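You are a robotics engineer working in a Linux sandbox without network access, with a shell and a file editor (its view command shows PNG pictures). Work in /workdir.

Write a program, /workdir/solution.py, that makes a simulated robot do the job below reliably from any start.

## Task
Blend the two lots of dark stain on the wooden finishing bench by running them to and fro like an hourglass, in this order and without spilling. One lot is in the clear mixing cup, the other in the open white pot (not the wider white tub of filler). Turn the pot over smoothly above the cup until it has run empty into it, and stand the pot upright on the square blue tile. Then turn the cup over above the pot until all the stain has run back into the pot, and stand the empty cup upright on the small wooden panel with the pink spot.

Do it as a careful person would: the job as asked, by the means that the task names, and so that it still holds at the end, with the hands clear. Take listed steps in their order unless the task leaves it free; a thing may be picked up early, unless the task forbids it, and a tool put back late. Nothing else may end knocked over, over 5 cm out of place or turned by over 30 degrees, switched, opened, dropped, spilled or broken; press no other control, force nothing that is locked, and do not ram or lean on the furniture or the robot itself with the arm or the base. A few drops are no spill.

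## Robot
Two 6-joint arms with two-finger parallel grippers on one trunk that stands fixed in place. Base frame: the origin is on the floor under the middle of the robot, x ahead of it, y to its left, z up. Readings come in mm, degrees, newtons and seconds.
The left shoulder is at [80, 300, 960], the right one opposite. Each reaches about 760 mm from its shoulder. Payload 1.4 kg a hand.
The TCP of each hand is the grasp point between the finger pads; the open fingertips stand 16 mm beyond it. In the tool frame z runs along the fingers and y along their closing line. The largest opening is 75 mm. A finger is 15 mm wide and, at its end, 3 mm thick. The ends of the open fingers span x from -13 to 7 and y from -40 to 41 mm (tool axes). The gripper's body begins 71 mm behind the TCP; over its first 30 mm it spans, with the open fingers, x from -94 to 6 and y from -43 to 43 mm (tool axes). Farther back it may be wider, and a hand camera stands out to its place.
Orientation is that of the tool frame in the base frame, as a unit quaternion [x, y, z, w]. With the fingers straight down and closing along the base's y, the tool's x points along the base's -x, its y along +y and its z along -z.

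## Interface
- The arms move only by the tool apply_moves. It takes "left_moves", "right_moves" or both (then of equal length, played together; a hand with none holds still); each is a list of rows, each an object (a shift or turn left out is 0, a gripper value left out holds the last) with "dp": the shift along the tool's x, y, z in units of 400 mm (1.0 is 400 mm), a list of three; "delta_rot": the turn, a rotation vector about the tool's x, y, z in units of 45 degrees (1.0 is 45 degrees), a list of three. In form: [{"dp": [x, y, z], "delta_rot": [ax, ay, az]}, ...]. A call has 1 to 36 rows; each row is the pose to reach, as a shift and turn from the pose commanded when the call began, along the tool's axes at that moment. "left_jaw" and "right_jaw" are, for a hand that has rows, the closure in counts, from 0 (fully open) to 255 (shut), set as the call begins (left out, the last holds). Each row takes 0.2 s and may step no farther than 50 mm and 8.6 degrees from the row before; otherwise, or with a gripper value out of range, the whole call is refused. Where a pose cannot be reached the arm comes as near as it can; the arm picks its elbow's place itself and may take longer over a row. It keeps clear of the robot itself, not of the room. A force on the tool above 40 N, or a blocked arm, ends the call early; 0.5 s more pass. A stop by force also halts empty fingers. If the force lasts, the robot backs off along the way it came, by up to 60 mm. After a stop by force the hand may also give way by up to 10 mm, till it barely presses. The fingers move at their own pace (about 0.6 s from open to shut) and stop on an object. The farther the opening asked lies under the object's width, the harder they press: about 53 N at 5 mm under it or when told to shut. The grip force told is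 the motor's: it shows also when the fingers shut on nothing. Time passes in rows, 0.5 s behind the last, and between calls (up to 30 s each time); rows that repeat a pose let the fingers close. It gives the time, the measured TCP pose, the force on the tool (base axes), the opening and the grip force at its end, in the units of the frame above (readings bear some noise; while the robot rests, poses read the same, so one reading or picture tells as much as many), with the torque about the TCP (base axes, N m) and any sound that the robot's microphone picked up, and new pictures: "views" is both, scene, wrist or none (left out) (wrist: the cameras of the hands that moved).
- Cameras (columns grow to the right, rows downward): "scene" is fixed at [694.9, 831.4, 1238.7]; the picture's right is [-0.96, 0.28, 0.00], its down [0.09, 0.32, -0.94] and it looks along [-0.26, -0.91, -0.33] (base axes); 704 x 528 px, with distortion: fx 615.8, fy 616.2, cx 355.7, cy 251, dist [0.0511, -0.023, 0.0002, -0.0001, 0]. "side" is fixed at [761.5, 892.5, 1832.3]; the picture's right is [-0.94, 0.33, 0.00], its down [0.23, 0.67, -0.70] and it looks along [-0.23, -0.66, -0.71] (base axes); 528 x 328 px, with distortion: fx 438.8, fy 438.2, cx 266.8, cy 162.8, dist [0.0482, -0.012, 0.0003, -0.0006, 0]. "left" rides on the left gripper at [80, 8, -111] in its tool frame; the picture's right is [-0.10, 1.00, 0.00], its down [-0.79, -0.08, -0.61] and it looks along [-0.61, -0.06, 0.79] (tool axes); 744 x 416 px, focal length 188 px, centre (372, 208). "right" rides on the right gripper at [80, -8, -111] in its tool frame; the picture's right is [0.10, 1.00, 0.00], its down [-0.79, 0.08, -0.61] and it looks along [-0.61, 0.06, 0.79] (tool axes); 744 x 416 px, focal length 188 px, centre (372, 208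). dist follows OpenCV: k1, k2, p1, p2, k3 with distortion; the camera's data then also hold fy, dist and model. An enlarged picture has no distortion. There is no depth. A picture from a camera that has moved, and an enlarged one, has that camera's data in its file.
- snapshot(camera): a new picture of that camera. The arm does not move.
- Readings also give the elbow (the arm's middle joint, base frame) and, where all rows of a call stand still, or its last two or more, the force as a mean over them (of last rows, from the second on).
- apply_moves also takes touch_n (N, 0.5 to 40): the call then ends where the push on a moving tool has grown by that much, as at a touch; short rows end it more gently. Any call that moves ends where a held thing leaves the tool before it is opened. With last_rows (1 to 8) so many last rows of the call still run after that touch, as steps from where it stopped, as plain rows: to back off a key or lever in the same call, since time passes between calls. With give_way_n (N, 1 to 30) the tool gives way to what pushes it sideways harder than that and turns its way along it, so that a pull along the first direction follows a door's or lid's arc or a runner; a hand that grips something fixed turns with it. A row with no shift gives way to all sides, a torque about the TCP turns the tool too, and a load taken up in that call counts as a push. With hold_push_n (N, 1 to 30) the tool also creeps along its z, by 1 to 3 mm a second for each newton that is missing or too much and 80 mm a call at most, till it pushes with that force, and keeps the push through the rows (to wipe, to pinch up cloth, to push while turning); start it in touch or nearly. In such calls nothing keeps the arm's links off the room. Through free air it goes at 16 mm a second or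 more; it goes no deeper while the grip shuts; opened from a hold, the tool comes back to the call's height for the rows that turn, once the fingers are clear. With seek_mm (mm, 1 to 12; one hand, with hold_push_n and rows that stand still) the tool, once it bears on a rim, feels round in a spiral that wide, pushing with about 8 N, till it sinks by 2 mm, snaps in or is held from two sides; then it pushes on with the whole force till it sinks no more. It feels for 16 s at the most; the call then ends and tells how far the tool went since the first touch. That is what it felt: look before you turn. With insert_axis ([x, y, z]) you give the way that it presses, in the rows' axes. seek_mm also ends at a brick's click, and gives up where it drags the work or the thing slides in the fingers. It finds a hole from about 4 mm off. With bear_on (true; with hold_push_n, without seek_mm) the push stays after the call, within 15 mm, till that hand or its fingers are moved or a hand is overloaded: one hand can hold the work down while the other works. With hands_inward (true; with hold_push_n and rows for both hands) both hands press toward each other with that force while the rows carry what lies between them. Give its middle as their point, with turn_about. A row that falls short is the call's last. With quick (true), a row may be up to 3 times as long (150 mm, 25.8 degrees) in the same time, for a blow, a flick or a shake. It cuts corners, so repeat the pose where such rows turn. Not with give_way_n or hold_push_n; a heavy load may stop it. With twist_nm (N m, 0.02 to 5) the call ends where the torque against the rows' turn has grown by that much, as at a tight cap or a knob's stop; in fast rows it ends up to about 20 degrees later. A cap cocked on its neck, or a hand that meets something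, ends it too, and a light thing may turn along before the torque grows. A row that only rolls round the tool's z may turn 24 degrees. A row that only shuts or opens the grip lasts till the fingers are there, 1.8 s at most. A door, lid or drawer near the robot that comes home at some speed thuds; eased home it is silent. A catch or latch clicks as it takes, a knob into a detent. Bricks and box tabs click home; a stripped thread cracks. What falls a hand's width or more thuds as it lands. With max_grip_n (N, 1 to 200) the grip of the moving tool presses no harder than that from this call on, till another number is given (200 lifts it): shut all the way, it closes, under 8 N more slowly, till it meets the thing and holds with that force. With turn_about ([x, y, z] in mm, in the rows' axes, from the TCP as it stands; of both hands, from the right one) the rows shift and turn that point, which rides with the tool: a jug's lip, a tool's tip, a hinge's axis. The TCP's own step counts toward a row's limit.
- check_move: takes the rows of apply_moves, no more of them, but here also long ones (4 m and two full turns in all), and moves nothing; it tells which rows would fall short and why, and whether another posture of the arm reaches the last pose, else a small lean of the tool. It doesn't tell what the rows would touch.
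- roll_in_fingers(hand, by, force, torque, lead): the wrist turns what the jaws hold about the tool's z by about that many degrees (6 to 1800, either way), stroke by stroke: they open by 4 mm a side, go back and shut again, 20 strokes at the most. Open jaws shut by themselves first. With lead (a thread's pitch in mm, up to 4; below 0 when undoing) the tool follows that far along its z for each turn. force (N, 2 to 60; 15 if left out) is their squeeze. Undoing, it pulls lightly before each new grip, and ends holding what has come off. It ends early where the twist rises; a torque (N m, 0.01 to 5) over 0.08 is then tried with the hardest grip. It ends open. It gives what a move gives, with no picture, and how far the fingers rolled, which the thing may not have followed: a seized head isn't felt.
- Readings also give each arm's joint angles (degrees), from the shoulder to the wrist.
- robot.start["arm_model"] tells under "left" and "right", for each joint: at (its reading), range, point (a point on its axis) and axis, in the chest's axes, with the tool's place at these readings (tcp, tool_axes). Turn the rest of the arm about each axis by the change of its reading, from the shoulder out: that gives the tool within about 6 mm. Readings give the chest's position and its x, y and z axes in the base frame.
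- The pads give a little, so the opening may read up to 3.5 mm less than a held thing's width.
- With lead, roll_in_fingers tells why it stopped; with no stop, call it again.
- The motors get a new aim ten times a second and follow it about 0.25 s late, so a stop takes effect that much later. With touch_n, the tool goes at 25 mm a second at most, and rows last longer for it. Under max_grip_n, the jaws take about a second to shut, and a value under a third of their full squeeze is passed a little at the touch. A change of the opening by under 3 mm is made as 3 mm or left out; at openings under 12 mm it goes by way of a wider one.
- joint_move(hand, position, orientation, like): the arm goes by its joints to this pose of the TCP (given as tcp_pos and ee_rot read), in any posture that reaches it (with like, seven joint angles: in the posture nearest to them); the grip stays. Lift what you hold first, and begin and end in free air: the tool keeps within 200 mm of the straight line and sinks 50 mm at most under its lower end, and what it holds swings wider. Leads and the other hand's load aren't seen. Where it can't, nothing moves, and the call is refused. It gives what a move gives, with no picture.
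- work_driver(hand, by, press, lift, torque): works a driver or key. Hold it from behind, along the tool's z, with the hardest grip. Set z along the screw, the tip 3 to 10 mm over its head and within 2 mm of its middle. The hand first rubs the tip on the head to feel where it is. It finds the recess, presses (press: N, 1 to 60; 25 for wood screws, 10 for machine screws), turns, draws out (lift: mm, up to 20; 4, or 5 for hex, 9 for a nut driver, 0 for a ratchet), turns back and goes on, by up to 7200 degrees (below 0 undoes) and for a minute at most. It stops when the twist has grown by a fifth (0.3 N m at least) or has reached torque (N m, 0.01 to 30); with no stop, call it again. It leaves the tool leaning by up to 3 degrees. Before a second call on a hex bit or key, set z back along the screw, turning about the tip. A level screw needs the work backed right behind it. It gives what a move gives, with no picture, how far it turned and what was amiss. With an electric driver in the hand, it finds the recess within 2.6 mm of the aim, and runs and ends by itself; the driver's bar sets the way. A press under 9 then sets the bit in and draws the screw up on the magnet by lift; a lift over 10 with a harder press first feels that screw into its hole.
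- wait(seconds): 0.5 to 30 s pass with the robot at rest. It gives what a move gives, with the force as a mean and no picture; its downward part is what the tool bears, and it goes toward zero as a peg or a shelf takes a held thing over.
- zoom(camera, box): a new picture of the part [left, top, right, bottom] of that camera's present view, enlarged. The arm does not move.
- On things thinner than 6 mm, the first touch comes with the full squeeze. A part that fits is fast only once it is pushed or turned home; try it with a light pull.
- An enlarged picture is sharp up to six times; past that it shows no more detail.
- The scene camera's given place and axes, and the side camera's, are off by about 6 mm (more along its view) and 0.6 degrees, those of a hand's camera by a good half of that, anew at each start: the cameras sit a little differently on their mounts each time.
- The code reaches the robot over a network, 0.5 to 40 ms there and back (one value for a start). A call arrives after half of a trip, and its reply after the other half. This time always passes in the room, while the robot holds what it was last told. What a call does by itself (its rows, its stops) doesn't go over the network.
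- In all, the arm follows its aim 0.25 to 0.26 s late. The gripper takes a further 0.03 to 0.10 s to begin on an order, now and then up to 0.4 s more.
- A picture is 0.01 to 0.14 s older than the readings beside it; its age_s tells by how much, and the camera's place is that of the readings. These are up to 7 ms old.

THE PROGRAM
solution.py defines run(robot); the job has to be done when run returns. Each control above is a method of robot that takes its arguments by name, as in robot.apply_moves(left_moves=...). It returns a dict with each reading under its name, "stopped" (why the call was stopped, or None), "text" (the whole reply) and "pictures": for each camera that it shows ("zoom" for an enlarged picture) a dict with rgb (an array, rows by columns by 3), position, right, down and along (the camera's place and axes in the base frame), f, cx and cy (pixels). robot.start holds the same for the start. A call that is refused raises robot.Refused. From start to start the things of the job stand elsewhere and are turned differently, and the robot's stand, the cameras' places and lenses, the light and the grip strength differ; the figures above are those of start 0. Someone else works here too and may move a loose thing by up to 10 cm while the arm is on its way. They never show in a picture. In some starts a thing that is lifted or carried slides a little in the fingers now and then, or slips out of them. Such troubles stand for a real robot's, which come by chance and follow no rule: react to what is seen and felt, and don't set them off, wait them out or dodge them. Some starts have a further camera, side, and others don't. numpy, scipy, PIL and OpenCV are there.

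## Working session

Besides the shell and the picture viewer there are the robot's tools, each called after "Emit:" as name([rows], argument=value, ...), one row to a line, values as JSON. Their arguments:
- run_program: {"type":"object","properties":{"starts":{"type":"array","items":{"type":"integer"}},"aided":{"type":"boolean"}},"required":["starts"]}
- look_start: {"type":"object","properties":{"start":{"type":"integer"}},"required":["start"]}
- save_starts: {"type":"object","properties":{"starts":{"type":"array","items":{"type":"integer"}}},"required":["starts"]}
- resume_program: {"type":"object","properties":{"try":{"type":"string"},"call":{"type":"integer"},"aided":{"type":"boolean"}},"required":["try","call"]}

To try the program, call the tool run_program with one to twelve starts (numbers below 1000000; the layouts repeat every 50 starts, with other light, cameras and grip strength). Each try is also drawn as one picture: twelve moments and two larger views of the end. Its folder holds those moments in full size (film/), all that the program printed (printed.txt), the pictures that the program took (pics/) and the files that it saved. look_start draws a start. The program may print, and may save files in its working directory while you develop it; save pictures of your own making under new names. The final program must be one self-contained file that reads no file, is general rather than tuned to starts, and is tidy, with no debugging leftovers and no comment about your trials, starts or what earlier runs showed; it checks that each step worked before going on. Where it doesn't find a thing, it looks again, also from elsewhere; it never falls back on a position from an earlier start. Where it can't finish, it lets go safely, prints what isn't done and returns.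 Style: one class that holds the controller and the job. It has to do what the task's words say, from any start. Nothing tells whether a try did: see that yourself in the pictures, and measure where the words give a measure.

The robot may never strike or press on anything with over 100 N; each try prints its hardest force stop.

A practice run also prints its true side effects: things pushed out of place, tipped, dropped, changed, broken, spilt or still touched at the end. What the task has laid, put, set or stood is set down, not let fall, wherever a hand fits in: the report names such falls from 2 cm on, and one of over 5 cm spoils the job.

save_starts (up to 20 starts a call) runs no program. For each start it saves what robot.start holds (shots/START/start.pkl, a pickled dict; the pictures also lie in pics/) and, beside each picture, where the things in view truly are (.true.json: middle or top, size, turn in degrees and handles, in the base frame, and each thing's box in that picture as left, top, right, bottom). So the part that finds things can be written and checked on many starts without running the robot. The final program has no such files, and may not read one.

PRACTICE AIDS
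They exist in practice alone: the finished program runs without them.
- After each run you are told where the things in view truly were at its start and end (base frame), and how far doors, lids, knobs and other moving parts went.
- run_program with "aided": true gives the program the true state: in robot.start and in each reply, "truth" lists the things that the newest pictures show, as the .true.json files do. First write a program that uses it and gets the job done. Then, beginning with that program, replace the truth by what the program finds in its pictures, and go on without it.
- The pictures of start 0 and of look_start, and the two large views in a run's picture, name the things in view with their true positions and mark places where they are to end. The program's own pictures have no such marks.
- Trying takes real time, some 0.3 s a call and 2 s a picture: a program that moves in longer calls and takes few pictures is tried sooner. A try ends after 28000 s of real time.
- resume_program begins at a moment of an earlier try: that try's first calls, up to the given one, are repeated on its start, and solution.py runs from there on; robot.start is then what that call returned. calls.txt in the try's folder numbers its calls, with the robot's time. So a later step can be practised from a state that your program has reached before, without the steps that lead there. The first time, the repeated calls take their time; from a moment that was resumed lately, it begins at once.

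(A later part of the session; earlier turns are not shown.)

```bash
cd /workdir && wc -l core.py && cat core.py | sed -n 1,420p
```

```text
1055 core.py
"""Blend two lots of stain: pot into cup, pot onto the tile, cup into pot, cup onto the panel.

Both vessels are wider than the jaws open, so they are pinched by the wall and tipped with the grip on top.
The arms are read some degrees off, so one Kalman filter follows the arms' offsets, the cameras' mounts, the
places of the things and the seat of the held vessel, from their outlines in all cameras.
Units are mm, degrees and newtons; poses are 4 x 4 matrices in the base frame.
"""
import math
from itertools import product

import cv2
import numpy as np
from numpy.linalg import inv, norm
from scipy.ndimage import maximum_filter
from scipy.spatial.transform import Rotation

X, Y, Z = np.eye(3)

# The arms.
HANDS = {'left': 1, 'right': -1}
SHOULDER = {hand: np.array([60.0, 300.0 * s, 960.0]) for hand, s in HANDS.items()}
JOINT_RANGE = np.array([[-148, 173], [-88, 118], [2, 175], [-88, 88], [2, 178], [-118, 118]], float)
UPPER_ARM, FOREARM, ELBOW_STRAIGHT = 264.0, math.hypot(245, 60), math.degrees(math.atan2(60, 245))
TOOL_AHEAD = np.array([[0.0, 0, 1], [0, 1, 0], [-1, 0, 0]])
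FRICTION = np.array([0.2, 0.62, 0.58, 0.5, 0.28, 0.22])  # degrees that each joint trails its command
STIFFNESS = np.array([80.0, 80, 80, 10, 10, 10])         # N m per radian
JAW_OPEN, JAW_SHUT, OPENING = 130, 255, 37.0
LINK_RADIUS, LEAST_BEND = 42.0, 6.0
WRIST_BALLS = np.array([[0, 0, a, b, 1 - a - b, 0] for a, b in ((0.3, 0.7), (0.15, 0.85), (0, 1), (0, 0.5), (0, 0))])

# The things: outline (radius at foot and top, height), the room they take, and their weight.
BENCH = 850.0
THINGS = {
    'tub': dict(foot=63.3, top=64.3, height=100.0, radius=64.0, tall=100.0),
    'can': dict(foot=31.8, top=31.8, height=48.0, radius=32.0, tall=148.0, raised=3.0),  # by its blue band
    'pot': dict(foot=40.8, top=45.2, height=100.0, radius=45.0, tall=100.0, weight=1.05),
    'cup': dict(foot=32.7, top=43.9, height=90.0, radius=44.0, tall=90.0, weight=0.6),
    'tile': dict(half=49.4, height=7.0, radius=71.0, tall=7.0),
    'panel': dict(foot=21.2, top=21.2, height=0.01, radius=97.0, tall=18.0, raised=18.0),  # by its pink spot
}
# Their colours against the bench's wood: least and most warmth, brightness and greenness.
WHITE = ((-0.34, -0.5, -0.06), (-0.11, 0.6, 0.05))
TINTS = {'tub': WHITE, 'pot': WHITE, 'can': ((-2, -2, -0.2), (-0.7, 0, 0.1)), 'cup': ((-0.4, -4, -0.1), (0, 0.05, 0.05)),
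         'tile': ((-0.6, -0.2, -0.1), (-0.25, 0.8, 0.03)), 'panel': ((-0.2, -0.5, -0.4), (0.08, 0.4, -0.11))}
VESSELS, GOALS = ('pot', 'cup'), ('tile', 'panel')
LOT_WEIGHT = 0.5
CAN_NECK, CAN_HEIGHT, WALL_PAST_CAN = 14.0, 186.0, 85.0

# The job.
GRIP_DEPTH = {44: 12.0, 38: 9.0, 32: 6.0, 26: 4.5, 20: 3.0, 15: 2.0}  # below the rim, by the fingers' slant
GRIP_FAVOUR = {44: 1.0, 38: 0.97, 32: 0.9, 26: 0.65, 20: 0.4, 15: 0.2}
CARRY_HEIGHT = 62.0
SAFE_TILT, EMPTY_TILT, LEAST_TILT, FULL_TILT = 24.0, 99.0, 106.0, 130.0
LOOKOUTS = [(400, 300, 1130, -28), (450, 170, 1150, -10), (440, 250, 1190, -50), (460, 330, 1150, 0)]  # x, y, z, heading
COMFORT = 0.4
PROBE = 0.01


def rot(axis, degrees):
    """The turn about an axis by an angle, or by each of an array of angles."""
    x, y, z = axis
    cross, angle = np.array([[0, -z, y], [z, 0, -x], [-y, x, 0]]), np.radians(degrees)[..., None, None]
    return np.eye(3) + np.sin(angle) * cross + (1 - np.cos(angle)) * (cross @ cross)


def frame(turn, place):
    pose = np.zeros(np.broadcast_shapes(np.shape(turn)[:-2], np.shape(place)[:-1]) + (4, 4))
    pose[..., :3, :3], pose[..., :3, 3], pose[..., 3, 3] = turn, place, 1
    return pose


def shifted(pose, by):
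    return frame(pose[..., :3, :3], pose[..., :3, 3] + by)


def carried(pose, points):
    """Points given in a frame (or a stack of frames), in the frame's parent."""
    return points @ np.swapaxes(pose[..., :3, :3], -1, -2) + pose[..., None, :3, 3]


def nudge(step):
    """The poses for rows of [rotation vector, shift]."""
    return frame(Rotation.from_rotvec(np.radians(step[..., :3])).as_matrix(), step[..., 3:])


def step_between(start, end):
    """[rotation vector, shift] from one pose to another, in the axes of the first."""
    change = inv(start) @ end
    turn = np.degrees(Rotation.from_matrix(change[..., :3, :3]).as_rotvec())
    return np.concatenate([turn, change[..., :3, 3]], -1)


def line(start, end, mm, degrees, gentle=False):
    """Poses from start (left out) to end, in steps of at most the given size."""
    step = step_between(start, end)
    count = max(norm(step[3:]) / mm, norm(step[:3]) / degrees)
    count = max(1, math.ceil(count * (1.5 if gentle else 1)))
    share = np.arange(1, count + 1) / count
    if gentle:
        share = share * share * (3 - 2 * share)
    return list(start @ nudge(share[:, None] * step))


def pointing(heading, slant):
    """The tool's orientation with the fingers along a heading and slanting down."""
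    return rot(Z, heading) @ rot(Y, slant) @ TOOL_AHEAD


def arm_chain(hand, angles):
    """The tool's pose, and the joints' places and axes, at these joint angles (or rows of them)."""
    s, q = HANDS[hand], np.moveaxis(angles, -1, 0)
    links = ((SHOULDER[hand], -s * Z, q[0]), ((20, 0, 0), Y, q[1]), ((0, 0, 264), Y, q[2] - 90),
             ((245, 0, 60), Y, q[3]), ((74, 0, 0), s * Z, q[4] - 90), ((0, 0, 0), -s * X, q[5]))
    turn, place, places, axes = rot(Z, 0 * q[0]), 0, [], []
    for offset, axis, angle in links:
        place = place + turn @ offset
        places.append(place)
        axes.append(turn @ axis)
        turn = turn @ rot(axis, angle)
    return frame(turn @ TOOL_AHEAD, place + turn @ (166.3, 0, -44)), np.stack(places, -2), np.stack(axes, -2)


def tool_at(hand, angles):
    return arm_chain(hand, angles)[0]


def joints_for(hand, tool):
    """The joint angles for a pose of the tool (or a stack of poses); out of reach, the nearest that there are."""
    s, turn = HANDS[hand], tool[..., :3, :3]
    x, y, z = np.moveaxis(tool[..., :3, 3] - turn @ (44, 0, 166.3) - SHOULDER[hand], -1, 0)
    swing = np.arctan2(y, x)
    rest = rot(Z, -np.degrees(swing)) @ turn @ TOOL_AHEAD.T
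    pitch, yaw = np.arctan2(-rest[..., 2, 0], rest[..., 0, 0]), np.arcsin(np.clip(rest[..., 1, 0], -1, 1))
    roll = np.arctan2(-rest[..., 1, 2], rest[..., 1, 1])
    out, up = np.hypot(x, y) - 20 - 74 * np.cos(pitch), z + 74 * np.sin(pitch)
    cosine = (out ** 2 + up ** 2 - UPPER_ARM ** 2 - FOREARM ** 2) / (2 * UPPER_ARM * FOREARM)
    bend = np.arccos(np.clip(cosine, -1, math.cos(math.radians(LEAST_BEND))))
    lean = np.arctan2(out, up) - np.arctan2(FOREARM * np.sin(bend), UPPER_ARM + FOREARM * np.cos(bend))
    angles = np.degrees(np.stack([-s * swing, lean, bend, pitch - lean - bend, s * yaw, -s * roll], -1))
    return angles + (0, 0, ELBOW_STRAIGHT, 90 - ELBOW_STRAIGHT, 90, 0)


def block(xs, ys, zs):
    return np.array([(x, y, z) for x in xs for y in ys for z in zs], float)


def hand_parts(opening):
    """Convex parts of a hand as points in the tool frame: fingers, rail, motor, wrist and camera."""
    fingers = [np.vstack([block((low, 7), (s * opening / 2, s * (opening / 2 + thick)), (z,))
                          for z, low, thick in ((16, -9, 3), (-8, -20, 9), (-30, -40, 19), (-52, -85, 30))])
               for s in (1, -1)]
    return fingers + [block((-94, -44, 6), (-45, -22, 0, 22, 45), (-55, -75, -95)),
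                      block((-132, -100), (-34, 0, 34), (-105, -140, -180)),
                      block((-78, -44, -10), (-34, 0, 34), (-101, -135, -170, -200)),
                      np.vstack([block((25, 50, 100), (-20, 0, 20), (-120,)), block((82,), (-20, 0, 20), (-104, -138))])]


HAND_POINTS = np.vstack(hand_parts(OPENING))


def tube(start, end):
    """Points round a link of the arm."""
    ball = np.vstack([np.eye(3), -np.eye(3), block((-.58, .58), (-.58, .58), (-.58, .58))]) * LINK_RADIUS
    return (np.linspace(start, end, 2 + int(norm(end - start) // 70))[:, None] + ball).reshape(-1, 3)


def body(thing):
    """Points on a round thing's wall, in its own frame."""
    shape = THINGS[thing]
    angle, share = (a.ravel() for a in np.meshgrid(np.arange(16) * math.pi / 8, np.linspace(0, 1, 6)))
    radius = shape['foot'] + (shape['top'] - shape['foot']) * share
    return np.stack([radius * np.cos(angle), radius * np.sin(angle), shape['tall'] * share], 1)


def outline(thing, eye, count):
    """Points and tangents of a thing's outline seen from each eye, all in the thing's frame."""
    shape, along = THINGS[thing], (np.arange(count) + 0.5) / count
    height = shape['height']
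    if 'half' in shape:
        normal = np.repeat([X, Y, -X, -Y], count, 0)
        tangent = np.cross(Z, normal)
        points = shape['half'] * (normal + 0.92 * np.tile(2 * along - 1, 4)[:, None] * tangent)
        points = points + np.where(eye @ normal.T > shape['half'], 0, height)[..., None] * Z
        return points, np.broadcast_to(tangent, points.shape)
    flare, eye_height = (shape['top'] - shape['foot']) / height, eye[:, 2:]
    bearing = np.arctan2(eye[:, 1:2], eye[:, :1])
    near = np.arccos(np.clip((shape['foot'] + flare * eye_height) / np.hypot(eye[:, :1], eye[:, 1:2]), -1, 1))
    near_arc, far_arc = near * (2 * along - 1), math.pi + (math.pi - near) * (2 * along - 1)
    angle = bearing + np.hstack([np.where(eye_height > 0, near_arc, far_arc), near + 0 * along,
                                 np.where((eye_height > height) & (thing != 'can'), far_arc, near_arc), -near + 0 * along])
    z = height * np.concatenate([0 * along, along, 0 * along + 1, along[::-1]]) + 0 * angle
    cos, sin, radius = np.cos(angle), np.sin(angle), shape['foot'] + flare * z
    tangent = np.where(np.repeat([False, True, False, True], count)[:, None],
                       np.stack([flare * cos, flare * sin, 1 + 0 * z], -1), np.stack([-sin, cos, 0 * z], -1))
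    return np.stack([radius * cos, radius * sin, z], -1), tangent


def pixels(view, points):
    """Where points of the camera's frame show in its picture."""
    depth = np.maximum(points[..., 2], 1.0)
    x, y = points[..., 0] / depth, points[..., 1] / depth
    if 'dist' in view:
        k1, k2, p1, p2, k3 = view['dist']
        r2 = np.minimum(x * x + y * y, 1.0)
        gain = 1 + r2 * (k1 + r2 * (k2 + r2 * k3))
        x, y = (x * gain + 2 * p1 * x * y + p2 * (r2 + 2 * x * x),
                y * gain + 2 * p2 * x * y + p1 * (r2 + 2 * y * y))
    return np.stack([view['f'] * x + view['cx'], view.get('fy', view['f']) * y + view['cy']], -1)


def sample(image, where):
    """The image's values at pixels of any array shape; outside of it, zero."""
    flat = np.clip(where.reshape(-1, 2), -9, 9999).astype(np.float32)
    padded = np.vstack([flat, np.zeros((-len(flat) % 512, 2), np.float32)]).reshape(-1, 512, 2)
    values = cv2.remap(image, padded, None, cv2.INTER_LINEAR).reshape((-1,) + image.shape[2:])
    return values[:len(flat)].reshape(where.shape[:-1] + image.shape[2:])


def colours(rgb):
    """Warmth, brightness and greenness on a log scale, so that their steps don't depend on the light."""
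    r, g, b = np.moveaxis(np.log(cv2.GaussianBlur(rgb.astype(np.float32), (0, 0), 0.8) + 10), -1, 0)
    return np.stack([r - b, (r + g + b) / 3, g - (r + b) / 2], -1)


def contrast(thing, step):
    """How well a step of colour, outside less inside, suits the edge of a thing; 1 is a clear edge."""
    warm, bright, green = np.moveaxis(step, -1, 0)
    if thing in ('pot', 'tub'):
        return np.maximum(np.abs(warm) / 0.2, np.abs(bright) / 0.6)
    if thing == 'cup':
        return np.maximum(warm, 0) / 0.12 + np.maximum(bright, 0) / 0.5
    return green / 0.15 if thing == 'panel' else warm / 0.4


def contour(view, thing, poses, count):
    """For poses of a thing in a camera's frame: its outline's points, their pixels, outward normals,
    pixels per mm, and whether each is in sight."""
    points, tangents = outline(thing, inv(poses)[:, :3, 3], count)
    ahead = carried(poses, points)
    where = pixels(view, ahead)
    run = pixels(view, carried(poses, points + tangents)) - where
    normal = run[..., ::-1] * (1, -1) / (norm(run, axis=-1, keepdims=True) + 1e-9)
    normal *= np.sign((normal * (where - where.mean(1, keepdims=True))).sum(-1, keepdims=True))
    in_sight = (ahead[..., 2] > 40) & (sample(view['free'][thing], where) > norm(ahead, axis=-1) - 20)
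    return points, where, normal, view['f'] / np.maximum(ahead[..., 2], 40), in_sight


def match(view, thing, poses, slack, wood=None):
    """How well a picture shows a thing at each pose, give or take slack: 1 clearly, 0 hidden, below 0 not."""
    _, where, normal, scale, in_sight = contour(view, thing, poses, 6)
    gap = np.maximum(1.5, slack * scale)[..., None] * normal
    inner = sample(view['colours'], where - gap)
    edge = np.clip(contrast(thing, sample(view['colours'], where + gap) - inner), 0, 1)
    if wood is not None:
        tint = inner - wood
        edge *= np.maximum(0, 1 - norm((tint - np.clip(tint, *TINTS[thing])) / (0.1, 0.5, 0.06), axis=-1))
    return ((edge - 0.35) * in_sight).mean(1) / 0.65


def edges(view, thing, where, normal, reach):
    """How far along each normal, within reach pixels, the picture has the thing's edge, and how clear that is."""
    steps = np.linspace(-1, 1, 25)
    offsets, half = reach[:, None] * steps, np.maximum(1.0, reach / 7)[:, None]
    outer, inner = (sample(view['colours'], where[:, None] + (offsets + side)[..., None] * normal[:, None])
                    for side in (half, -half))
    edge = np.maximum(contrast(thing, outer - inner), 0).reshape(4, -1, len(steps))
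    edge = (edge + (edge[:, np.r_[0, :edge.shape[1] - 1]] + edge[:, np.r_[1:edge.shape[1], -1]]) / 2) / 2
    edge = edge.reshape(offsets.shape)
    best = (np.sqrt(edge) * np.exp(-steps ** 2 / 2)).argmax(1)[:, None]
    peak, middle = np.take_along_axis(edge, best, 1), np.take_along_axis(offsets, best, 1)
    weight = np.maximum(edge - 0.6 * peak, 1e-9) * (np.abs(offsets - middle) <= 1.5 * half)
    return (weight * offsets).sum(1) / weight.sum(1), np.minimum(peak[:, 0], 1)


def cover(free, view, points):
    """Enter a convex body, given in the camera's frame, in a map of how far each pixel sees."""
    points = points[points[:, 2] > 12]
    if len(points) > 3:
        hull = cv2.convexHull(np.clip(pixels(view, points), -4000, 4000).astype(np.int32))
        mask = cv2.fillConvexPoly(np.zeros(free.shape, np.uint8), hull, 1)
        cv2.polylines(mask, [hull], True, 1, 5)
        np.minimum(free, norm(points, axis=1).min(), out=free, where=mask > 0)


def seat_for(vessel, side, slant):
    """A vessel's pose in the tool frame when its left (side 1) or right wall is pinched at a slant."""
    shape = THINGS[vessel]
    flare = math.degrees(math.atan2(shape['top'] - shape['foot'], shape['height']))
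    return inv(frame(rot(X, -side * flare) @ pointing(0, slant),
                     (4, side * (shape['top'] - 3.5), shape['height'] - GRIP_DEPTH[slant])))


def side_of(seat):
    return -1 if seat[1, 3] > 0 else 1


def lifted(pose, height=CARRY_HEIGHT):
    """An upright vessel's pose raised, and drawn back so far that the arm needn't stretch for it."""
    return shifted(pose, height * (Z - 0.35 * pose[..., :3, 0]))


def pouring(vessel, side, mouth, way, tilt):
    """A vessel's pose at a tilt, with its lip over another's mouth and its wall clear of that rim.

    The way of pouring is the heading that the vessel turns about, its spin round its own axis, how far short
    of the mouth it begins, and its extra height. Each may be an array, as may the tilt.
    """
    heading, spin, short, rise, tilt = np.broadcast_arrays(*way, tilt)
    shape, share, ahead = THINGS[vessel], np.minimum(1.0, tilt / 120), rot(Z, heading)
    tipped = ahead @ rot(X, side * tilt)
    place = (mouth - tipped @ (0, -side * shape['top'], shape['height'])
             - ahead[..., 0] * (short * np.maximum(0.0, 1 - tilt / 45))[..., None]
             + ahead[..., 1] * (side * (22 - 10 * share))[..., None])
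    wall = carried(frame(tipped, place), body(vessel)) - mouth
    lowest = (wall[..., 2] + 1.5 * np.maximum(0, norm(wall[..., :2], axis=-1) - 54)).min(-1)
    lift = np.maximum(24.0 + rise, 17 - lowest)
    return frame(tipped @ rot(Z, side * spin * share), place + lift[..., None] * Z)


def park_pose(hand):
    """Above the bench's front edge, where the hand is out of the way and its camera sees the whole bench."""
    return frame(pointing(-28 * HANDS[hand], 52), (400, 300 * HANDS[hand], 1130))


def best_of(options):
    return max(options, key=lambda option: option[0])


class StainBlender:
    """Drives the robot, keeps track of the things on the bench, and does the job."""

    def __init__(self, robot):
        self.robot, self.readings = robot, robot.start
        self.cameras = list(robot.start['pictures'])
        self.random = np.random.default_rng(0)

        self.command = {hand: self.read_pose(hand) for hand in HANDS}
        self.sliding = {hand: np.zeros(6) for hand in HANDS}  # the way each joint last went
        self.trailing = {hand: np.zeros(6) for hand in HANDS}  # what friction and load don't explain
        self.parked = set()
        self.held = self.holder = self.seat = None
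        self.lots = {'pot': 1, 'cup': 1}

        spreads = {hand: (1.0, 1.3, 1.3, 1.8, 1.6, 2.5) for hand in HANDS}
        for camera in self.cameras:
            spreads[camera, 'mount'] = (0.4, 0.4, 0.4, 2, 2, 3) if camera in HANDS else (0.6, 0.6, 0.6, 5, 5, 9)
        spreads.update({thing: (15, 15, 10) for thing in THINGS}, seat=(1,) * 6)
        ends = np.cumsum([len(spread) for spread in spreads.values()])
        self.at = {name: slice(end - len(spreads[name]), end) for name, end in zip(spreads, ends)}
        self.state = np.zeros(ends[-1])
        self.doubt = np.diag(np.concatenate(list(spreads.values())) ** 2.0)
        self.level = {}   # the height of each known thing's foot
        self.shown = {}   # how clearly the last pictures showed each
        self.wood = {}    # the bench's colour in each camera
        self.views = []

    # Where things are.

    def read_pose(self, hand):
        return frame(Rotation.from_quat(self.readings[hand + '_ee_rot']).as_matrix(), self.readings[hand + '_tcp_pos'])

    def joints(self, hand):
        return np.delete(self.readings[hand + '_joint angles'], 2)

    def tool(self, hand):
        return tool_at(hand, self.joints(hand) + self.state[self.at[hand]])

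    def seat_now(self):
        """The held vessel's pose in the tool frame, with its x turned to the fingers."""
        seat = nudge(self.state[self.at['seat']]) @ self.seat
        across = np.cross(seat[:3, 2], Z)
        across /= norm(across)
        return frame(np.stack([np.cross(across, seat[:3, 2]), across, seat[:3, 2]], 1), seat[:3, 3])

    def place_of(self, thing):
        if thing == self.held:
            return (self.tool(self.holder) @ self.seat_now())[:3, 3]
        return np.append(self.state[self.at[thing]][:2], self.level[thing])

    def top_of(self, thing):
        return np.append(self.place_of(thing)[:2], THINGS[thing]['tall'] + (BENCH if thing in GOALS else self.level[thing]))

    def level_at(self, thing, place):
        """The height of a thing's foot if it stood at this place."""
        if thing in VESSELS:
            for goal in GOALS:
                if goal in self.level and norm(place[:2] - self.place_of(goal)[:2]) < 55:
                    return self.top_of(goal)[2]
        return BENCH + THINGS[thing].get('raised', 0)

    def reset(self, name, value, spread):
        """Start the filter's entry afresh."""
        at = self.at[name]
        self.state[at], self.doubt[at, :], self.doubt[:, at] = value, 0, 0
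        self.loosen(name, spread)

    def loosen(self, name, spread):
        self.doubt[self.at[name], self.at[name]] += np.diag(np.square(spread))

    def poses(self, states):
        """The poses of all cameras and known things for each of these states of the filter."""
        tools = {hand: tool_at(hand, self.joints(hand) + states[:, self.at[hand]]) for hand in HANDS}
        poses = {}
        for view in self.views:
            name, pose = view['name'], view['pose']
            if name in HANDS:
                pose = tools[name] @ inv(tool_at(name, self.joints(name))) @ pose
            poses[name] = pose @ nudge(states[:, self.at[name, 'mount']])
        for thing, level in self.level.items():
            x, y, turn = states[:, self.at[thing]].T
            poses[thing] = nudge(np.stack([0 * x, 0 * x, turn, x, y, 0 * x + level], 1))
        if self.held:
            poses[self.held] = tools[self.holder] @ nudge(states[:, self.at['seat']]) @ self.seat
        return poses

    # Seeing.

    def look(self):
        """Take pictures with all cameras and bring the filter up to date."""
        self.readings = self.robot.wait(seconds=0.5)
```

```bash
cd /workdir && sed -n 420,860p core.py
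```

```text
        self.readings = self.robot.wait(seconds=0.5)
        self.views = []
        for name in self.cameras:
            picture = self.robot.snapshot(camera=name)['pictures'][name]
            axes = np.stack([picture['right'], picture['down'], picture['along']], 1)
            self.views.append(dict(picture, name=name, colours=colours(picture['rgb']), free={},
                                   pose=frame(Rotation.from_matrix(axes).as_matrix(), picture['position'])))
        self.take_in()

    def take_in(self):
        for hand in HANDS:
            self.loosen(hand, (0.15, 0.2, 0.2, 0.3, 0.25, 0.3))
        for thing in self.level:
            self.loosen(thing, (1, 1, 1))
        self.loosen('seat', (2.5, 2.5, 2.5, 2, 1, 2))
        slack = {view['name']: 10 if self.level else 45 if view['name'] in HANDS else 22 for view in self.views}
        self.mask_arms()
        for thing in THINGS:
            self.mask_things(thing)
            if thing != self.held:
                self.search(thing, slack)
        for thing in self.level:
            self.mask_things(thing)
        self.fit()

    def mask_arms(self):
        """Note for each picture how far each pixel sees past the arms."""
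        poses, parts = self.poses(self.state[None]), []
        for hand in HANDS:
            tool, places, _ = arm_chain(hand, self.joints(hand) + self.state[self.at[hand]])
            parts += [(hand, carried(tool, part)) for part in hand_parts(self.readings[hand + '_width'])[:-1]]
            parts += [(hand, tube(places[k], places[k + 1])) for k in (1, 2, 3)]
        for view in self.views:
            free = np.zeros(view['rgb'].shape[:2], np.float32)
            free[3:-3, 3:-3] = 1e4
            for _, points in parts:
                cover(free, view, carried(inv(poses[view['name']][0]), points))
            view['past arms'] = free
            bench = carried(inv(poses[view['name']][0]), block(range(540, 760, 10), range(-300, 300, 10), (BENCH,)))
            bench = pixels(view, bench[bench[:, 2] > 40])
            bench = bench[sample(free, bench) > 5e3] if len(bench) else bench
            if view['name'] not in self.wood and len(bench) > 200:
                self.wood[view['name']] = np.median(sample(view['colours'], bench), 0)

    def mask_things(self, thing):
        """Note for each picture how far each pixel sees past the arms and past all tall things but this one."""
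        poses = self.poses(self.state[None])
        for view in self.views:
            view['free'][thing] = free = view['past arms'].copy()
            for other in self.level:
                if other != thing and other not in GOALS:
                    cover(free, view, carried(inv(poses[view['name']][0]) @ poses[other][0], body(other)))

    def scan(self, thing, slack, middle, reach):
        """Where the pictures together show a thing best within reach of a place, and how clearly."""
        pitch, poses = 7.0, self.poses(self.state[None])
        turns = np.arange(0, 90, 15) if thing == 'tile' else [0]
        grid = np.stack(np.meshgrid(*(m + pitch * np.arange(-(r // pitch), r // pitch + 1) for m, r in zip(middle, reach)),
                                    turns, indexing='ij'), -1)
        x, y, turn = grid.reshape(-1, 3).T
        level = np.full(len(x), self.level_at(thing, np.zeros(2)))
        total = np.zeros(grid.shape[:3])
        for other in self.level:
            if other in (thing, self.held):
                continue
            apart = np.hypot(x - self.place_of(other)[0], y - self.place_of(other)[1])
            if thing in VESSELS and other in GOALS:
                level[apart < 55] = self.top_of(other)[2]
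            elif not (thing in GOALS and other in VESSELS):
                total -= 9 * (apart < 65).reshape(total.shape)
        candidates = nudge(np.stack([0 * x, 0 * x, turn, x, y, level], 1))
        for view in self.views:
            score = np.concatenate([match(view, thing, inv(poses[view['name']][0]) @ batch, 5.0, self.wood.get(view['name']))
                                    for batch in np.array_split(candidates, 1 + len(x) // 8000)]).reshape(total.shape)
            size = 2 * int(slack[view['name']] // pitch) + 1
            score = np.maximum(score, -0.15)
            total += 0.9 * maximum_filter(score, (size, size, 1)) + 0.1 * score
        return grid.reshape(-1, 3)[total.argmax()], total.max()

    def search(self, thing, slack):
        """Find a thing that is unknown, or no longer where it was."""
        needed = 0.4
        if thing in self.level:
            was = self.place_of(thing)[:2]
            needed = max(needed, 1.15 * self.scan(thing, slack, was, (7, 7))[1] + 0.15)
            place, clear = self.scan(thing, slack, was, (140, 140))
            if norm(place[:2] - was) < 12:
                return
        else:
            place, clear = self.scan(thing, slack, (640, 60), (220, 520))
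        if clear > needed:
            self.reset(thing, place, (12, 12, 8))
            self.level[thing] = self.level_at(thing, place)

    def align(self, view, thing, relative):
        """The pose, among those that the filter allows, at which one picture shows a thing best."""
        slope = step_between(relative[0], relative[1:]) / PROBE
        root = np.linalg.cholesky(slope.T @ self.doubt @ slope + 1e-4 * np.eye(6))
        best = np.zeros(6)
        for count, spread, slack in ((700, 1.4, 7.0), (250, 0.5, 4.0), (150, 0.2, 2.0)):
            tries = best + spread * self.random.normal(size=(count, 6)) * np.linspace(0, 1, count)[:, None] ** 0.3
            score = match(view, thing, relative[0] @ nudge(tries @ root.T), slack)
            k = (score - 0.004 * (tries ** 2).sum(1)).argmax()
            best = tries[k]
        return relative[:1] @ nudge(root @ best), score[k]

    def fit(self):
        """Update the filter by the outlines in all pictures: first by the clear ones, then by all that agree."""
        prior, sureness = self.state.copy(), inv(self.doubt)
        probes = np.vstack([0 * prior, PROBE * np.eye(len(prior))])
        pairs = [(view, thing) for view in self.views for thing in self.level]
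        seeds = {}
        for turn, reach_mm in enumerate((3, 3, 3, 4, 3, 2.5, 2)):
            poses = self.poses(self.state + probes)
            normal_matrix, pull = sureness.copy(), sureness @ (prior - self.state)
            for k, (view, thing) in enumerate(pairs):
                relative = inv(poses[view['name']]) @ poses[thing]
                if turn == 0:
                    seeds[k] = self.align(view, thing, relative)
                guess, score = seeds[k] if turn < 3 else (relative[:1], match(view, thing, relative[:1], 4.0)[0])
                if score < (0.3 if turn < 3 else 0.05) and (thing, view['name']) != (self.held, self.holder):
                    continue
                points, where, normal, scale, in_sight = (a[0] for a in contour(view, thing, guess, 12))
                reach = 1.0 + reach_mm * scale
                offset, clear = edges(view, thing, where, normal, reach)
                along = ((pixels(view, carried(relative, points)) - where) * normal).sum(-1)
                miss, slope = offset - along[0], (along[1:] - along[0]).T / PROBE
                weight = in_sight * clear / (0.8 + 2 * scale ** 2)
                weight = weight / (1 + (miss / (reach * (4.0, 1.5, 0.8, 0.4)[min(turn, 3)])) ** 2)
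                normal_matrix += slope.T @ (weight[:, None] * slope)
                pull += slope.T @ (weight * miss)
            self.state += np.linalg.solve(normal_matrix, pull)
        self.doubt = inv(normal_matrix)
        poses = self.poses(self.state[None])
        self.shown = {thing: {view['name']: match(view, thing, inv(poses[view['name']]) @ poses[thing], 3.0)[0]
                              for view in self.views} for thing in self.level}

    # Moving.

    def sag(self, hand, q):
        """How far the held vessel bends each joint's spring."""
        if hand != self.holder:
            return 0.0
        tool, places, axes = arm_chain(hand, q)
        middle = (tool @ self.seat @ (0, 0, 40, 1))[:3]
        weight = THINGS[self.held]['weight'] + LOT_WEIGHT * self.lots[self.held]
        return np.degrees((np.cross(middle - places, weight * Z) * axes).sum(1) / 1000 / STIFFNESS)

    def send(self, hand, poses, **options):
        """Command poses, one to a row. A call that ends early raises InterruptedError."""
        for first in range(0, len(poses), 36):
            rows = np.array(poses[first:first + 36])
            options[hand + '_moves'] = [dict(delta_rot=list(step[:3] / 45), dp=list(step[3:] / 400))
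                                        for step in step_between(self.command[hand], rows)]
            self.readings, self.command[hand] = self.robot.apply_moves(**options), rows[-1]
            if self.readings['stopped'] or norm(self.read_pose(hand)[:3, 3] - rows[-1][:3, 3]) > 60:
                self.command[hand] = self.read_pose(hand)
                raise InterruptedError(self.readings['stopped'] or f'the {hand} arm fell short')

    def follow(self, hand, path, learn=0.8, **options):
        """Take the tool through true poses, leading each soft joint by its friction and its load."""
        self.parked.discard(hand)
        q, rows = self.joints(hand), [self.command[hand]]
        for pose in path:
            before, q = q, joints_for(hand, pose) - self.state[self.at[hand]]
            self.sliding[hand] = np.clip(self.sliding[hand] + (q - before) / 0.08, -1, 1)
            lead = q + FRICTION * self.sliding[hand] + self.sag(hand, q) + self.trailing[hand]
            lead = np.clip(lead, JOINT_RANGE[:, 0] + 1.5, JOINT_RANGE[:, 1] - 1.5)
            lead[2] = max(lead[2], ELBOW_STRAIGHT + LEAST_BEND - 2)
            rows += line(rows[-1], tool_at(hand, lead), 46, 8)
        self.send(hand, rows[1:], **options)
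        self.trailing[hand] = np.clip(self.trailing[hand] + learn * (q - self.joints(hand)), -2.5, 2.5)

    def glide(self, hand, corners, mm=None, **options):
        """Go straight from corner to corner, easing into and out of each."""
        mm = mm or (20 if hand == self.holder else 35)
        corners = [self.tool(hand)] + list(corners)
        path = [pose for start, end in zip(corners, corners[1:]) for pose in line(start, end, mm, mm / 6, gentle=True)]
        self.trailing[hand] *= 0.6
        self.follow(hand, path + path[-1:], **options)

    def settle(self, hand, pose, within=2.0):
        """Close in on a pose that the tool has nearly reached."""
        for _ in range(4):
            miss = step_between(self.tool(hand), pose)
            if norm(miss[3:]) < within and norm(miss[:3]) < within / 2:
                return
            self.follow(hand, line(self.tool(hand), pose, 6, 1.5) + [pose])

    def travel(self, hand, end):
        self.glide(hand, self.route(hand, self.tool(hand), end))

    def work_jaws(self, hand, counts):
        self.send(hand, [self.command[hand]] * 5, **{hand + '_jaw': counts})

    def park_all(self, but=None):
        for hand in HANDS:
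            if hand != but and hand not in self.parked:
                self.travel(hand, park_pose(hand))
                self.parked.add(hand)

    def raise_hands(self):
        """From the start, lift both hands in front of the bench and turn their cameras to it."""
        for hand in HANDS:
            q = self.joints(hand)
            corners = [q, joints_for(hand, frame(pointing(0, 80), (min(350, self.tool(hand)[0, 3]), 300 * HANDS[hand], 1020))),
                       joints_for(hand, park_pose(hand))]
            self.follow(hand, [tool_at(hand, q) for a, b in zip(corners, corners[1:]) for q in np.linspace(a, b, 9)[1:]],
                        learn=0, **{hand + '_jaw': JAW_OPEN})
            self.parked.add(hand)

    # Planning. An ease of 1 leaves ample room and reach; 0 or less can't be done.

    @staticmethod
    def inward(hand, place):
        way = (SHOULDER[hand] - place) * (1, 1, 0)
        return way / norm(way)

    def heading(self, hand, place, side):
        """The heading at which the arm points straight at that side of a vessel."""
        out = place - SHOULDER[hand]
        return math.degrees(math.atan2(out[1], out[0]) + side * math.asin(42 / norm(out[:2])))

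    def load(self, hand):
        return carried(self.seat_now(), body(self.held)) if hand == self.holder else None

    def room(self, points, hand, but=()):
        """The least gap between points and the bench, the things on it, the wall past them and the other hand."""
        other = park_pose('left' if hand == 'right' else 'right')[:3, 3]
        posts = [(other[:2] - (35, 0), 100, other[2] - 30, 2000)]
        posts += [(self.place_of(thing), THINGS[thing]['radius'], BENCH, self.top_of(thing)[2])
                  for thing in self.level if thing != self.held and thing not in but]
        x, y, z = np.moveaxis(points, -1, 0)
        gaps = [z - BENCH]
        if 'can' in self.level:
            can = self.place_of('can')
            posts.append((can, CAN_NECK, BENCH, BENCH + CAN_HEIGHT))
            gaps.append(np.maximum(y - can[1] + WALL_PAST_CAN, can[0] - WALL_PAST_CAN - x))
        for middle, radius, low, high in posts:
            beside, above = np.hypot(x - middle[0], y - middle[1]) - radius, np.maximum(low - z, z - high)
            gaps.append(np.where((beside > 0) & (above > 0), np.hypot(beside, above), np.maximum(beside, above)))
        return np.min(gaps, 0).min(-1)

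    def ease(self, hand, tools, load=None, but=(), load_but=()):
        """The ease of each of these poses of the tool, with a load given as points in the tool frame."""
        true_angles = joints_for(hand, tools)
        q = true_angles - self.state[self.at[hand]]
        reach = np.minimum((np.minimum(q, true_angles)[..., 2] - ELBOW_STRAIGHT - LEAST_BEND - 2) / 30,
                           (np.minimum(q - JOINT_RANGE[:, 0], JOINT_RANGE[:, 1] - q).min(-1) - 3) / 2)
        gap = np.minimum(self.room(carried(tools, HAND_POINTS), hand, but),
                         self.room(WRIST_BALLS @ arm_chain(hand, true_angles)[1], hand, but) - LINK_RADIUS)
        if load is not None:
            gap = np.minimum(gap, self.room(carried(tools, load), hand, but + load_but))
        return np.minimum(1.0, np.minimum(reach, (gap - 4) / 24))

    def route(self, hand, start, end):
        """The corners of a short and clear way for the tool, over things or round them."""
        load, ends = self.load(hand), np.array([start, end])
        lacks = 1 - self.ease(hand, ends, load)

        def leg(a, b):
            tools = np.array([a] + line(a, b, 14, 6))
            near = np.maximum(0, 1 - norm(tools[:, None, :3, 3] - ends[:, :3, 3], axis=-1) / 120)
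            return (self.ease(hand, tools, load) + (near * lacks).max(1)).min()

        def detours(pose):
            back = self.inward(hand, pose[:3, 3])
            steps = block((0, 50, 110, 170), (0, 60, 130), (0, -60, 60)) @ [Z, back, np.cross(Z, back)]
            return [(ease, corner) for corner in shifted(pose, steps) if (ease := leg(pose, corner)) > 0.2]

        def length(corners):
            return norm(np.diff([pose[:3, 3] for pose in (start, *corners, end)], axis=0), axis=1).sum()

        best = (leg(start, end), ())
        if best[0] < 0.8:
            pairs = [(min(out, into), (a, b)) for (out, a), (into, b) in product(detours(start), detours(end))]
            for ease, corners in sorted(pairs, key=lambda pair: length(pair[1])):
                if min(ease, 0.8) > best[0]:
                    best = best_of([best, (min(ease, leg(*corners)), corners)])
        if best[0] < 0.2:
            raise RuntimeError(f'there is no clear way for the {hand} hand')
        corners = [start, *best[1], end]
        return [b for a, b in zip(corners, corners[1:]) if not np.allclose(a, b)] or [end]

    def plan_stand(self, hand, vessel, seat, place):
        """The ease and the best pose for taking or standing a vessel at a place."""
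        offsets = np.arange(-48, 49, 6)
        poses = frame(rot(Z, self.heading(hand, place, side_of(seat)) + offsets), place)
        ease = np.minimum(self.ease(hand, poses @ inv(seat), but=(vessel,)),
                          self.ease(hand, lifted(poses) @ inv(seat), carried(seat, body(vessel)), (vessel,)))
        ease -= 0.004 * np.abs(offsets * ease)
        return ease.max(), poses[ease.argmax()]

    def plan_pour(self, hand, vessel, seat, receiver):
        """The ease of pouring into a receiver, the last tilt, and the way to do it (see pouring)."""
        side, mouth = side_of(seat), self.top_of(receiver)
        short = np.clip(norm((mouth - SHOULDER[hand])[:2]) - 590, 0, 50)
        tilts = np.concatenate([np.arange(0, LEAST_TILT - 10, 16), np.arange(LEAST_TILT, FULL_TILT + 1, 4)])
        ways = np.array(list(product(self.heading(hand, mouth, side) + np.arange(-40, 41, 10), (0, -14, -28),
                                     [short], (0, 15))))
        tools = pouring(vessel, side, mouth, ways.T[..., None], tilts) @ inv(seat)
        ease = self.ease(hand, tools, carried(seat, body(vessel)), (vessel,), (receiver,))
        ease = np.minimum.accumulate(ease, 1)[:, tilts >= LEAST_TILT]
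        tilts = tilts[tilts >= LEAST_TILT]
        favour = np.interp(tilts, (LEAST_TILT, 116, FULL_TILT), (0.5, 0.9, 1)) * (1 - ways[:, 3:] / 75)
        ease -= np.abs(ease) * (1 - favour)
        way, tilt = np.unravel_index(ease.argmax(), ease.shape)
        return ease.max(), tilts[tilt], ways[way]

    def plan_grip(self, hand, vessel, places, receiver=None):
        """The ease and the best seat for standing a vessel at all these places and pouring into a receiver."""
        best = (0.0, None)
        for (slant, favour), side in product(GRIP_FAVOUR.items(), (1, -1)):
            seat, ease = seat_for(vessel, side, slant), 1.0
            for place in places:
                if ease * favour > best[0]:
                    ease = min(ease, self.plan_stand(hand, vessel, seat, place)[0])
            if receiver and ease * favour > best[0]:
                ease = min(ease, self.plan_pour(hand, vessel, seat, receiver)[0])
            best = best_of([best, (ease * favour, seat)])
        return best

    def nearest_hand(self, thing):
        return min(HANDS, key=lambda hand: norm(self.place_of(thing) - SHOULDER[hand]))

    def free_places(self, vessel):
        """Bare places on the bench between the arms, no nearer to its edge than other things stand; best first."""
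        others = [thing for thing in self.level if thing != vessel]
        front = min(self.place_of(thing)[0] - THINGS[thing]['foot'] for thing in self.level
                    if thing not in GOALS and thing != self.held and self.level[thing] < BENCH + 5)
        places = block(front + THINGS[vessel]['foot'] + np.arange(0, 180, 20), np.arange(-200, 201, 20), (BENCH,))
        gap = np.min([norm((places - self.place_of(thing))[:, :2], axis=1) - THINGS[thing]['radius'] - THINGS[vessel]['radius']
                      + (25 if thing in GOALS else 0) for thing in others], 0)
        far = np.max([norm((places - SHOULDER[hand])[:, :2], axis=1) for hand in HANDS], 0)
        chosen = []
        for k in np.argsort(far - np.minimum(gap, 60)):
            if gap[k] > 22 and all(norm(places[k] - place) > 35 for place in chosen) and self.is_bare(places[k], vessel):
                chosen.append(places[k])
        return chosen[:10]

    def is_bare(self, place, vessel):
        """Whether the last pictures show nothing but wood round a place, as far as they show it."""
        patch = block(range(-48, 49, 12), range(-48, 49, 12), (0,))
        patch, poses, odd = place + patch[norm(patch, axis=1) < 55], self.poses(self.state[None]), []
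        for view in self.views:
            if view['name'] in self.wood:
                ahead = carried(inv(poses[view['name']][0]), patch)
                where = pixels(view, ahead)[(ahead[:, 2] > 40) & (sample(view['free']['tile'], pixels(view, ahead)) > 5e3)]
                if len(where) > len(patch) / 2:
                    tint = sample(view['colours'], where) - self.wood[view['name']]
                    odd.append((np.abs(tint) > (0.14, 0.7, 0.08)).any(1).mean())
        return not odd or min(odd) < 0.15

    def plan_move(self, vessel, later):
        """The ease, hand, seat and free place for moving a vessel so that later(), asked with it there, is easy."""
        here, was = self.place_of(vessel), self.state[self.at[vessel]].copy()
        hand = self.holder or self.nearest_hand(vessel)
        options = [(-1.0, hand, None, None)]
        for rank, place in enumerate(self.free_places(vessel)):
            if self.held:
                ease, seat = self.plan_stand(hand, vessel, self.seat_now(), place)[0], None
            else:
                ease, seat = self.plan_grip(hand, vessel, [here, place])
            if ease > max(0, best_of(options)[0]):
                held, self.held, level = self.held, None, self.level[vessel]
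                self.state[self.at[vessel]][:2], self.level[vessel] = place[:2], BENCH
                options.append((min(ease, later()) * (1 - 0.02 * rank), hand, seat, place))
                self.held, self.state[self.at[vessel]], self.level[vessel] = held, was, level
        return best_of(options)

    # Handling.

    def viewpoint(self, hand, place):
        """A pose of the tool above and before a standing vessel, from which its camera sees all of it."""
        steps = block(range(90, 390, 30), (200, 245, 290), (0,)) @ [self.inward(hand, place), Z, Z]
        tools = frame(pointing(self.heading(hand, place, 0), 48), place + steps)
        return tools[np.minimum(self.ease(hand, tools), 0.8).argmax()]

    def in_view(self, thing):
        return thing in self.shown and sum(self.shown[thing].values()) > 0.3

    def find(self, *things):
        """Make sure that the pictures show these things; else look for them from other places."""
        for (x, y, z, heading), hand in product(LOOKOUTS, HANDS):
            missing = [thing for thing in things if not self.in_view(thing)]
            if not missing:
                return
            for thing in missing:
                if thing in self.level:
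                    self.loosen(thing, (20, 20, 10))
            self.park_all(but=hand)
            self.travel(hand, frame(pointing(heading * HANDS[hand], 52), (x, y * HANDS[hand], z)))
            self.look()
        missing = [thing for thing in things if not self.in_view(thing)]
        if missing:
            raise RuntimeError('not found standing on the bench: ' + ', '.join(missing))

    def holding(self):
        return self.readings[self.holder + '_width'] > 0.8

    def unmoved(self, thing=None, place=None):
        """Look, and tell whether a thing is still about where it was."""
        self.look()
        if self.held and not self.holding():
            raise InterruptedError(f'the {self.held} is not between the fingers')
        return thing is None or norm((self.place_of(thing) - place)[:2]) < 20

    def pick_up(self, hand, vessel, seat):
        """Pinch a vessel's wall and lift it; stop short if it turns out to stand elsewhere."""
        self.park_all(but=hand)
        place = self.place_of(vessel)
        pose = self.plan_stand(hand, vessel, seat, place)[1]
        self.travel(hand, self.viewpoint(hand, place))
        if not self.unmoved(vessel, place) or not self.in_view(vessel):
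            return
        pose[:3, 3] = place = self.place_of(vessel)
        self.travel(hand, lifted(pose, 50) @ inv(seat))
        if not self.unmoved(vessel, place) or not self.in_view(vessel):
            return
        pose[:3, 3] = self.place_of(vessel)
        self.settle(hand, lifted(pose, 42) @ inv(seat), 3.0)
        self.glide(hand, [pose @ inv(seat)], mm=10)
        self.settle(hand, pose @ inv(seat))
        self.work_jaws(hand, JAW_SHUT)
        self.held, self.holder, self.seat = vessel, hand, inv(self.tool(hand)) @ pose
        self.reset('seat', 0, (3, 3, 3, 3, 3, 3))
        self.unmoved()
        self.glide(hand, [lifted(pose) @ inv(self.seat_now())], mm=12)
        self.unmoved()

    def let_go(self, spread=5):
        """Open the fingers and draw them out; the vessel is taken to stand below where it was held."""
        hand, vessel, pose = self.holder, self.held, self.tool(self.holder) @ self.seat_now()
        self.held = self.holder = None
        self.reset(vessel, (*pose[:2, 3], 0), (spread, spread, 1))
        self.level[vessel] = self.level_at(vessel, pose[:3, 3])
        self.work_jaws(hand, JAW_OPEN)
        self.trailing[hand] *= 0
        self.glide(hand, [shifted(self.tool(hand), 50 * (Z - 0.35 * pose[:3, 0]))], mm=14)
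        self.travel(hand, self.viewpoint(hand, self.place_of(vessel)))
        self.look()
```

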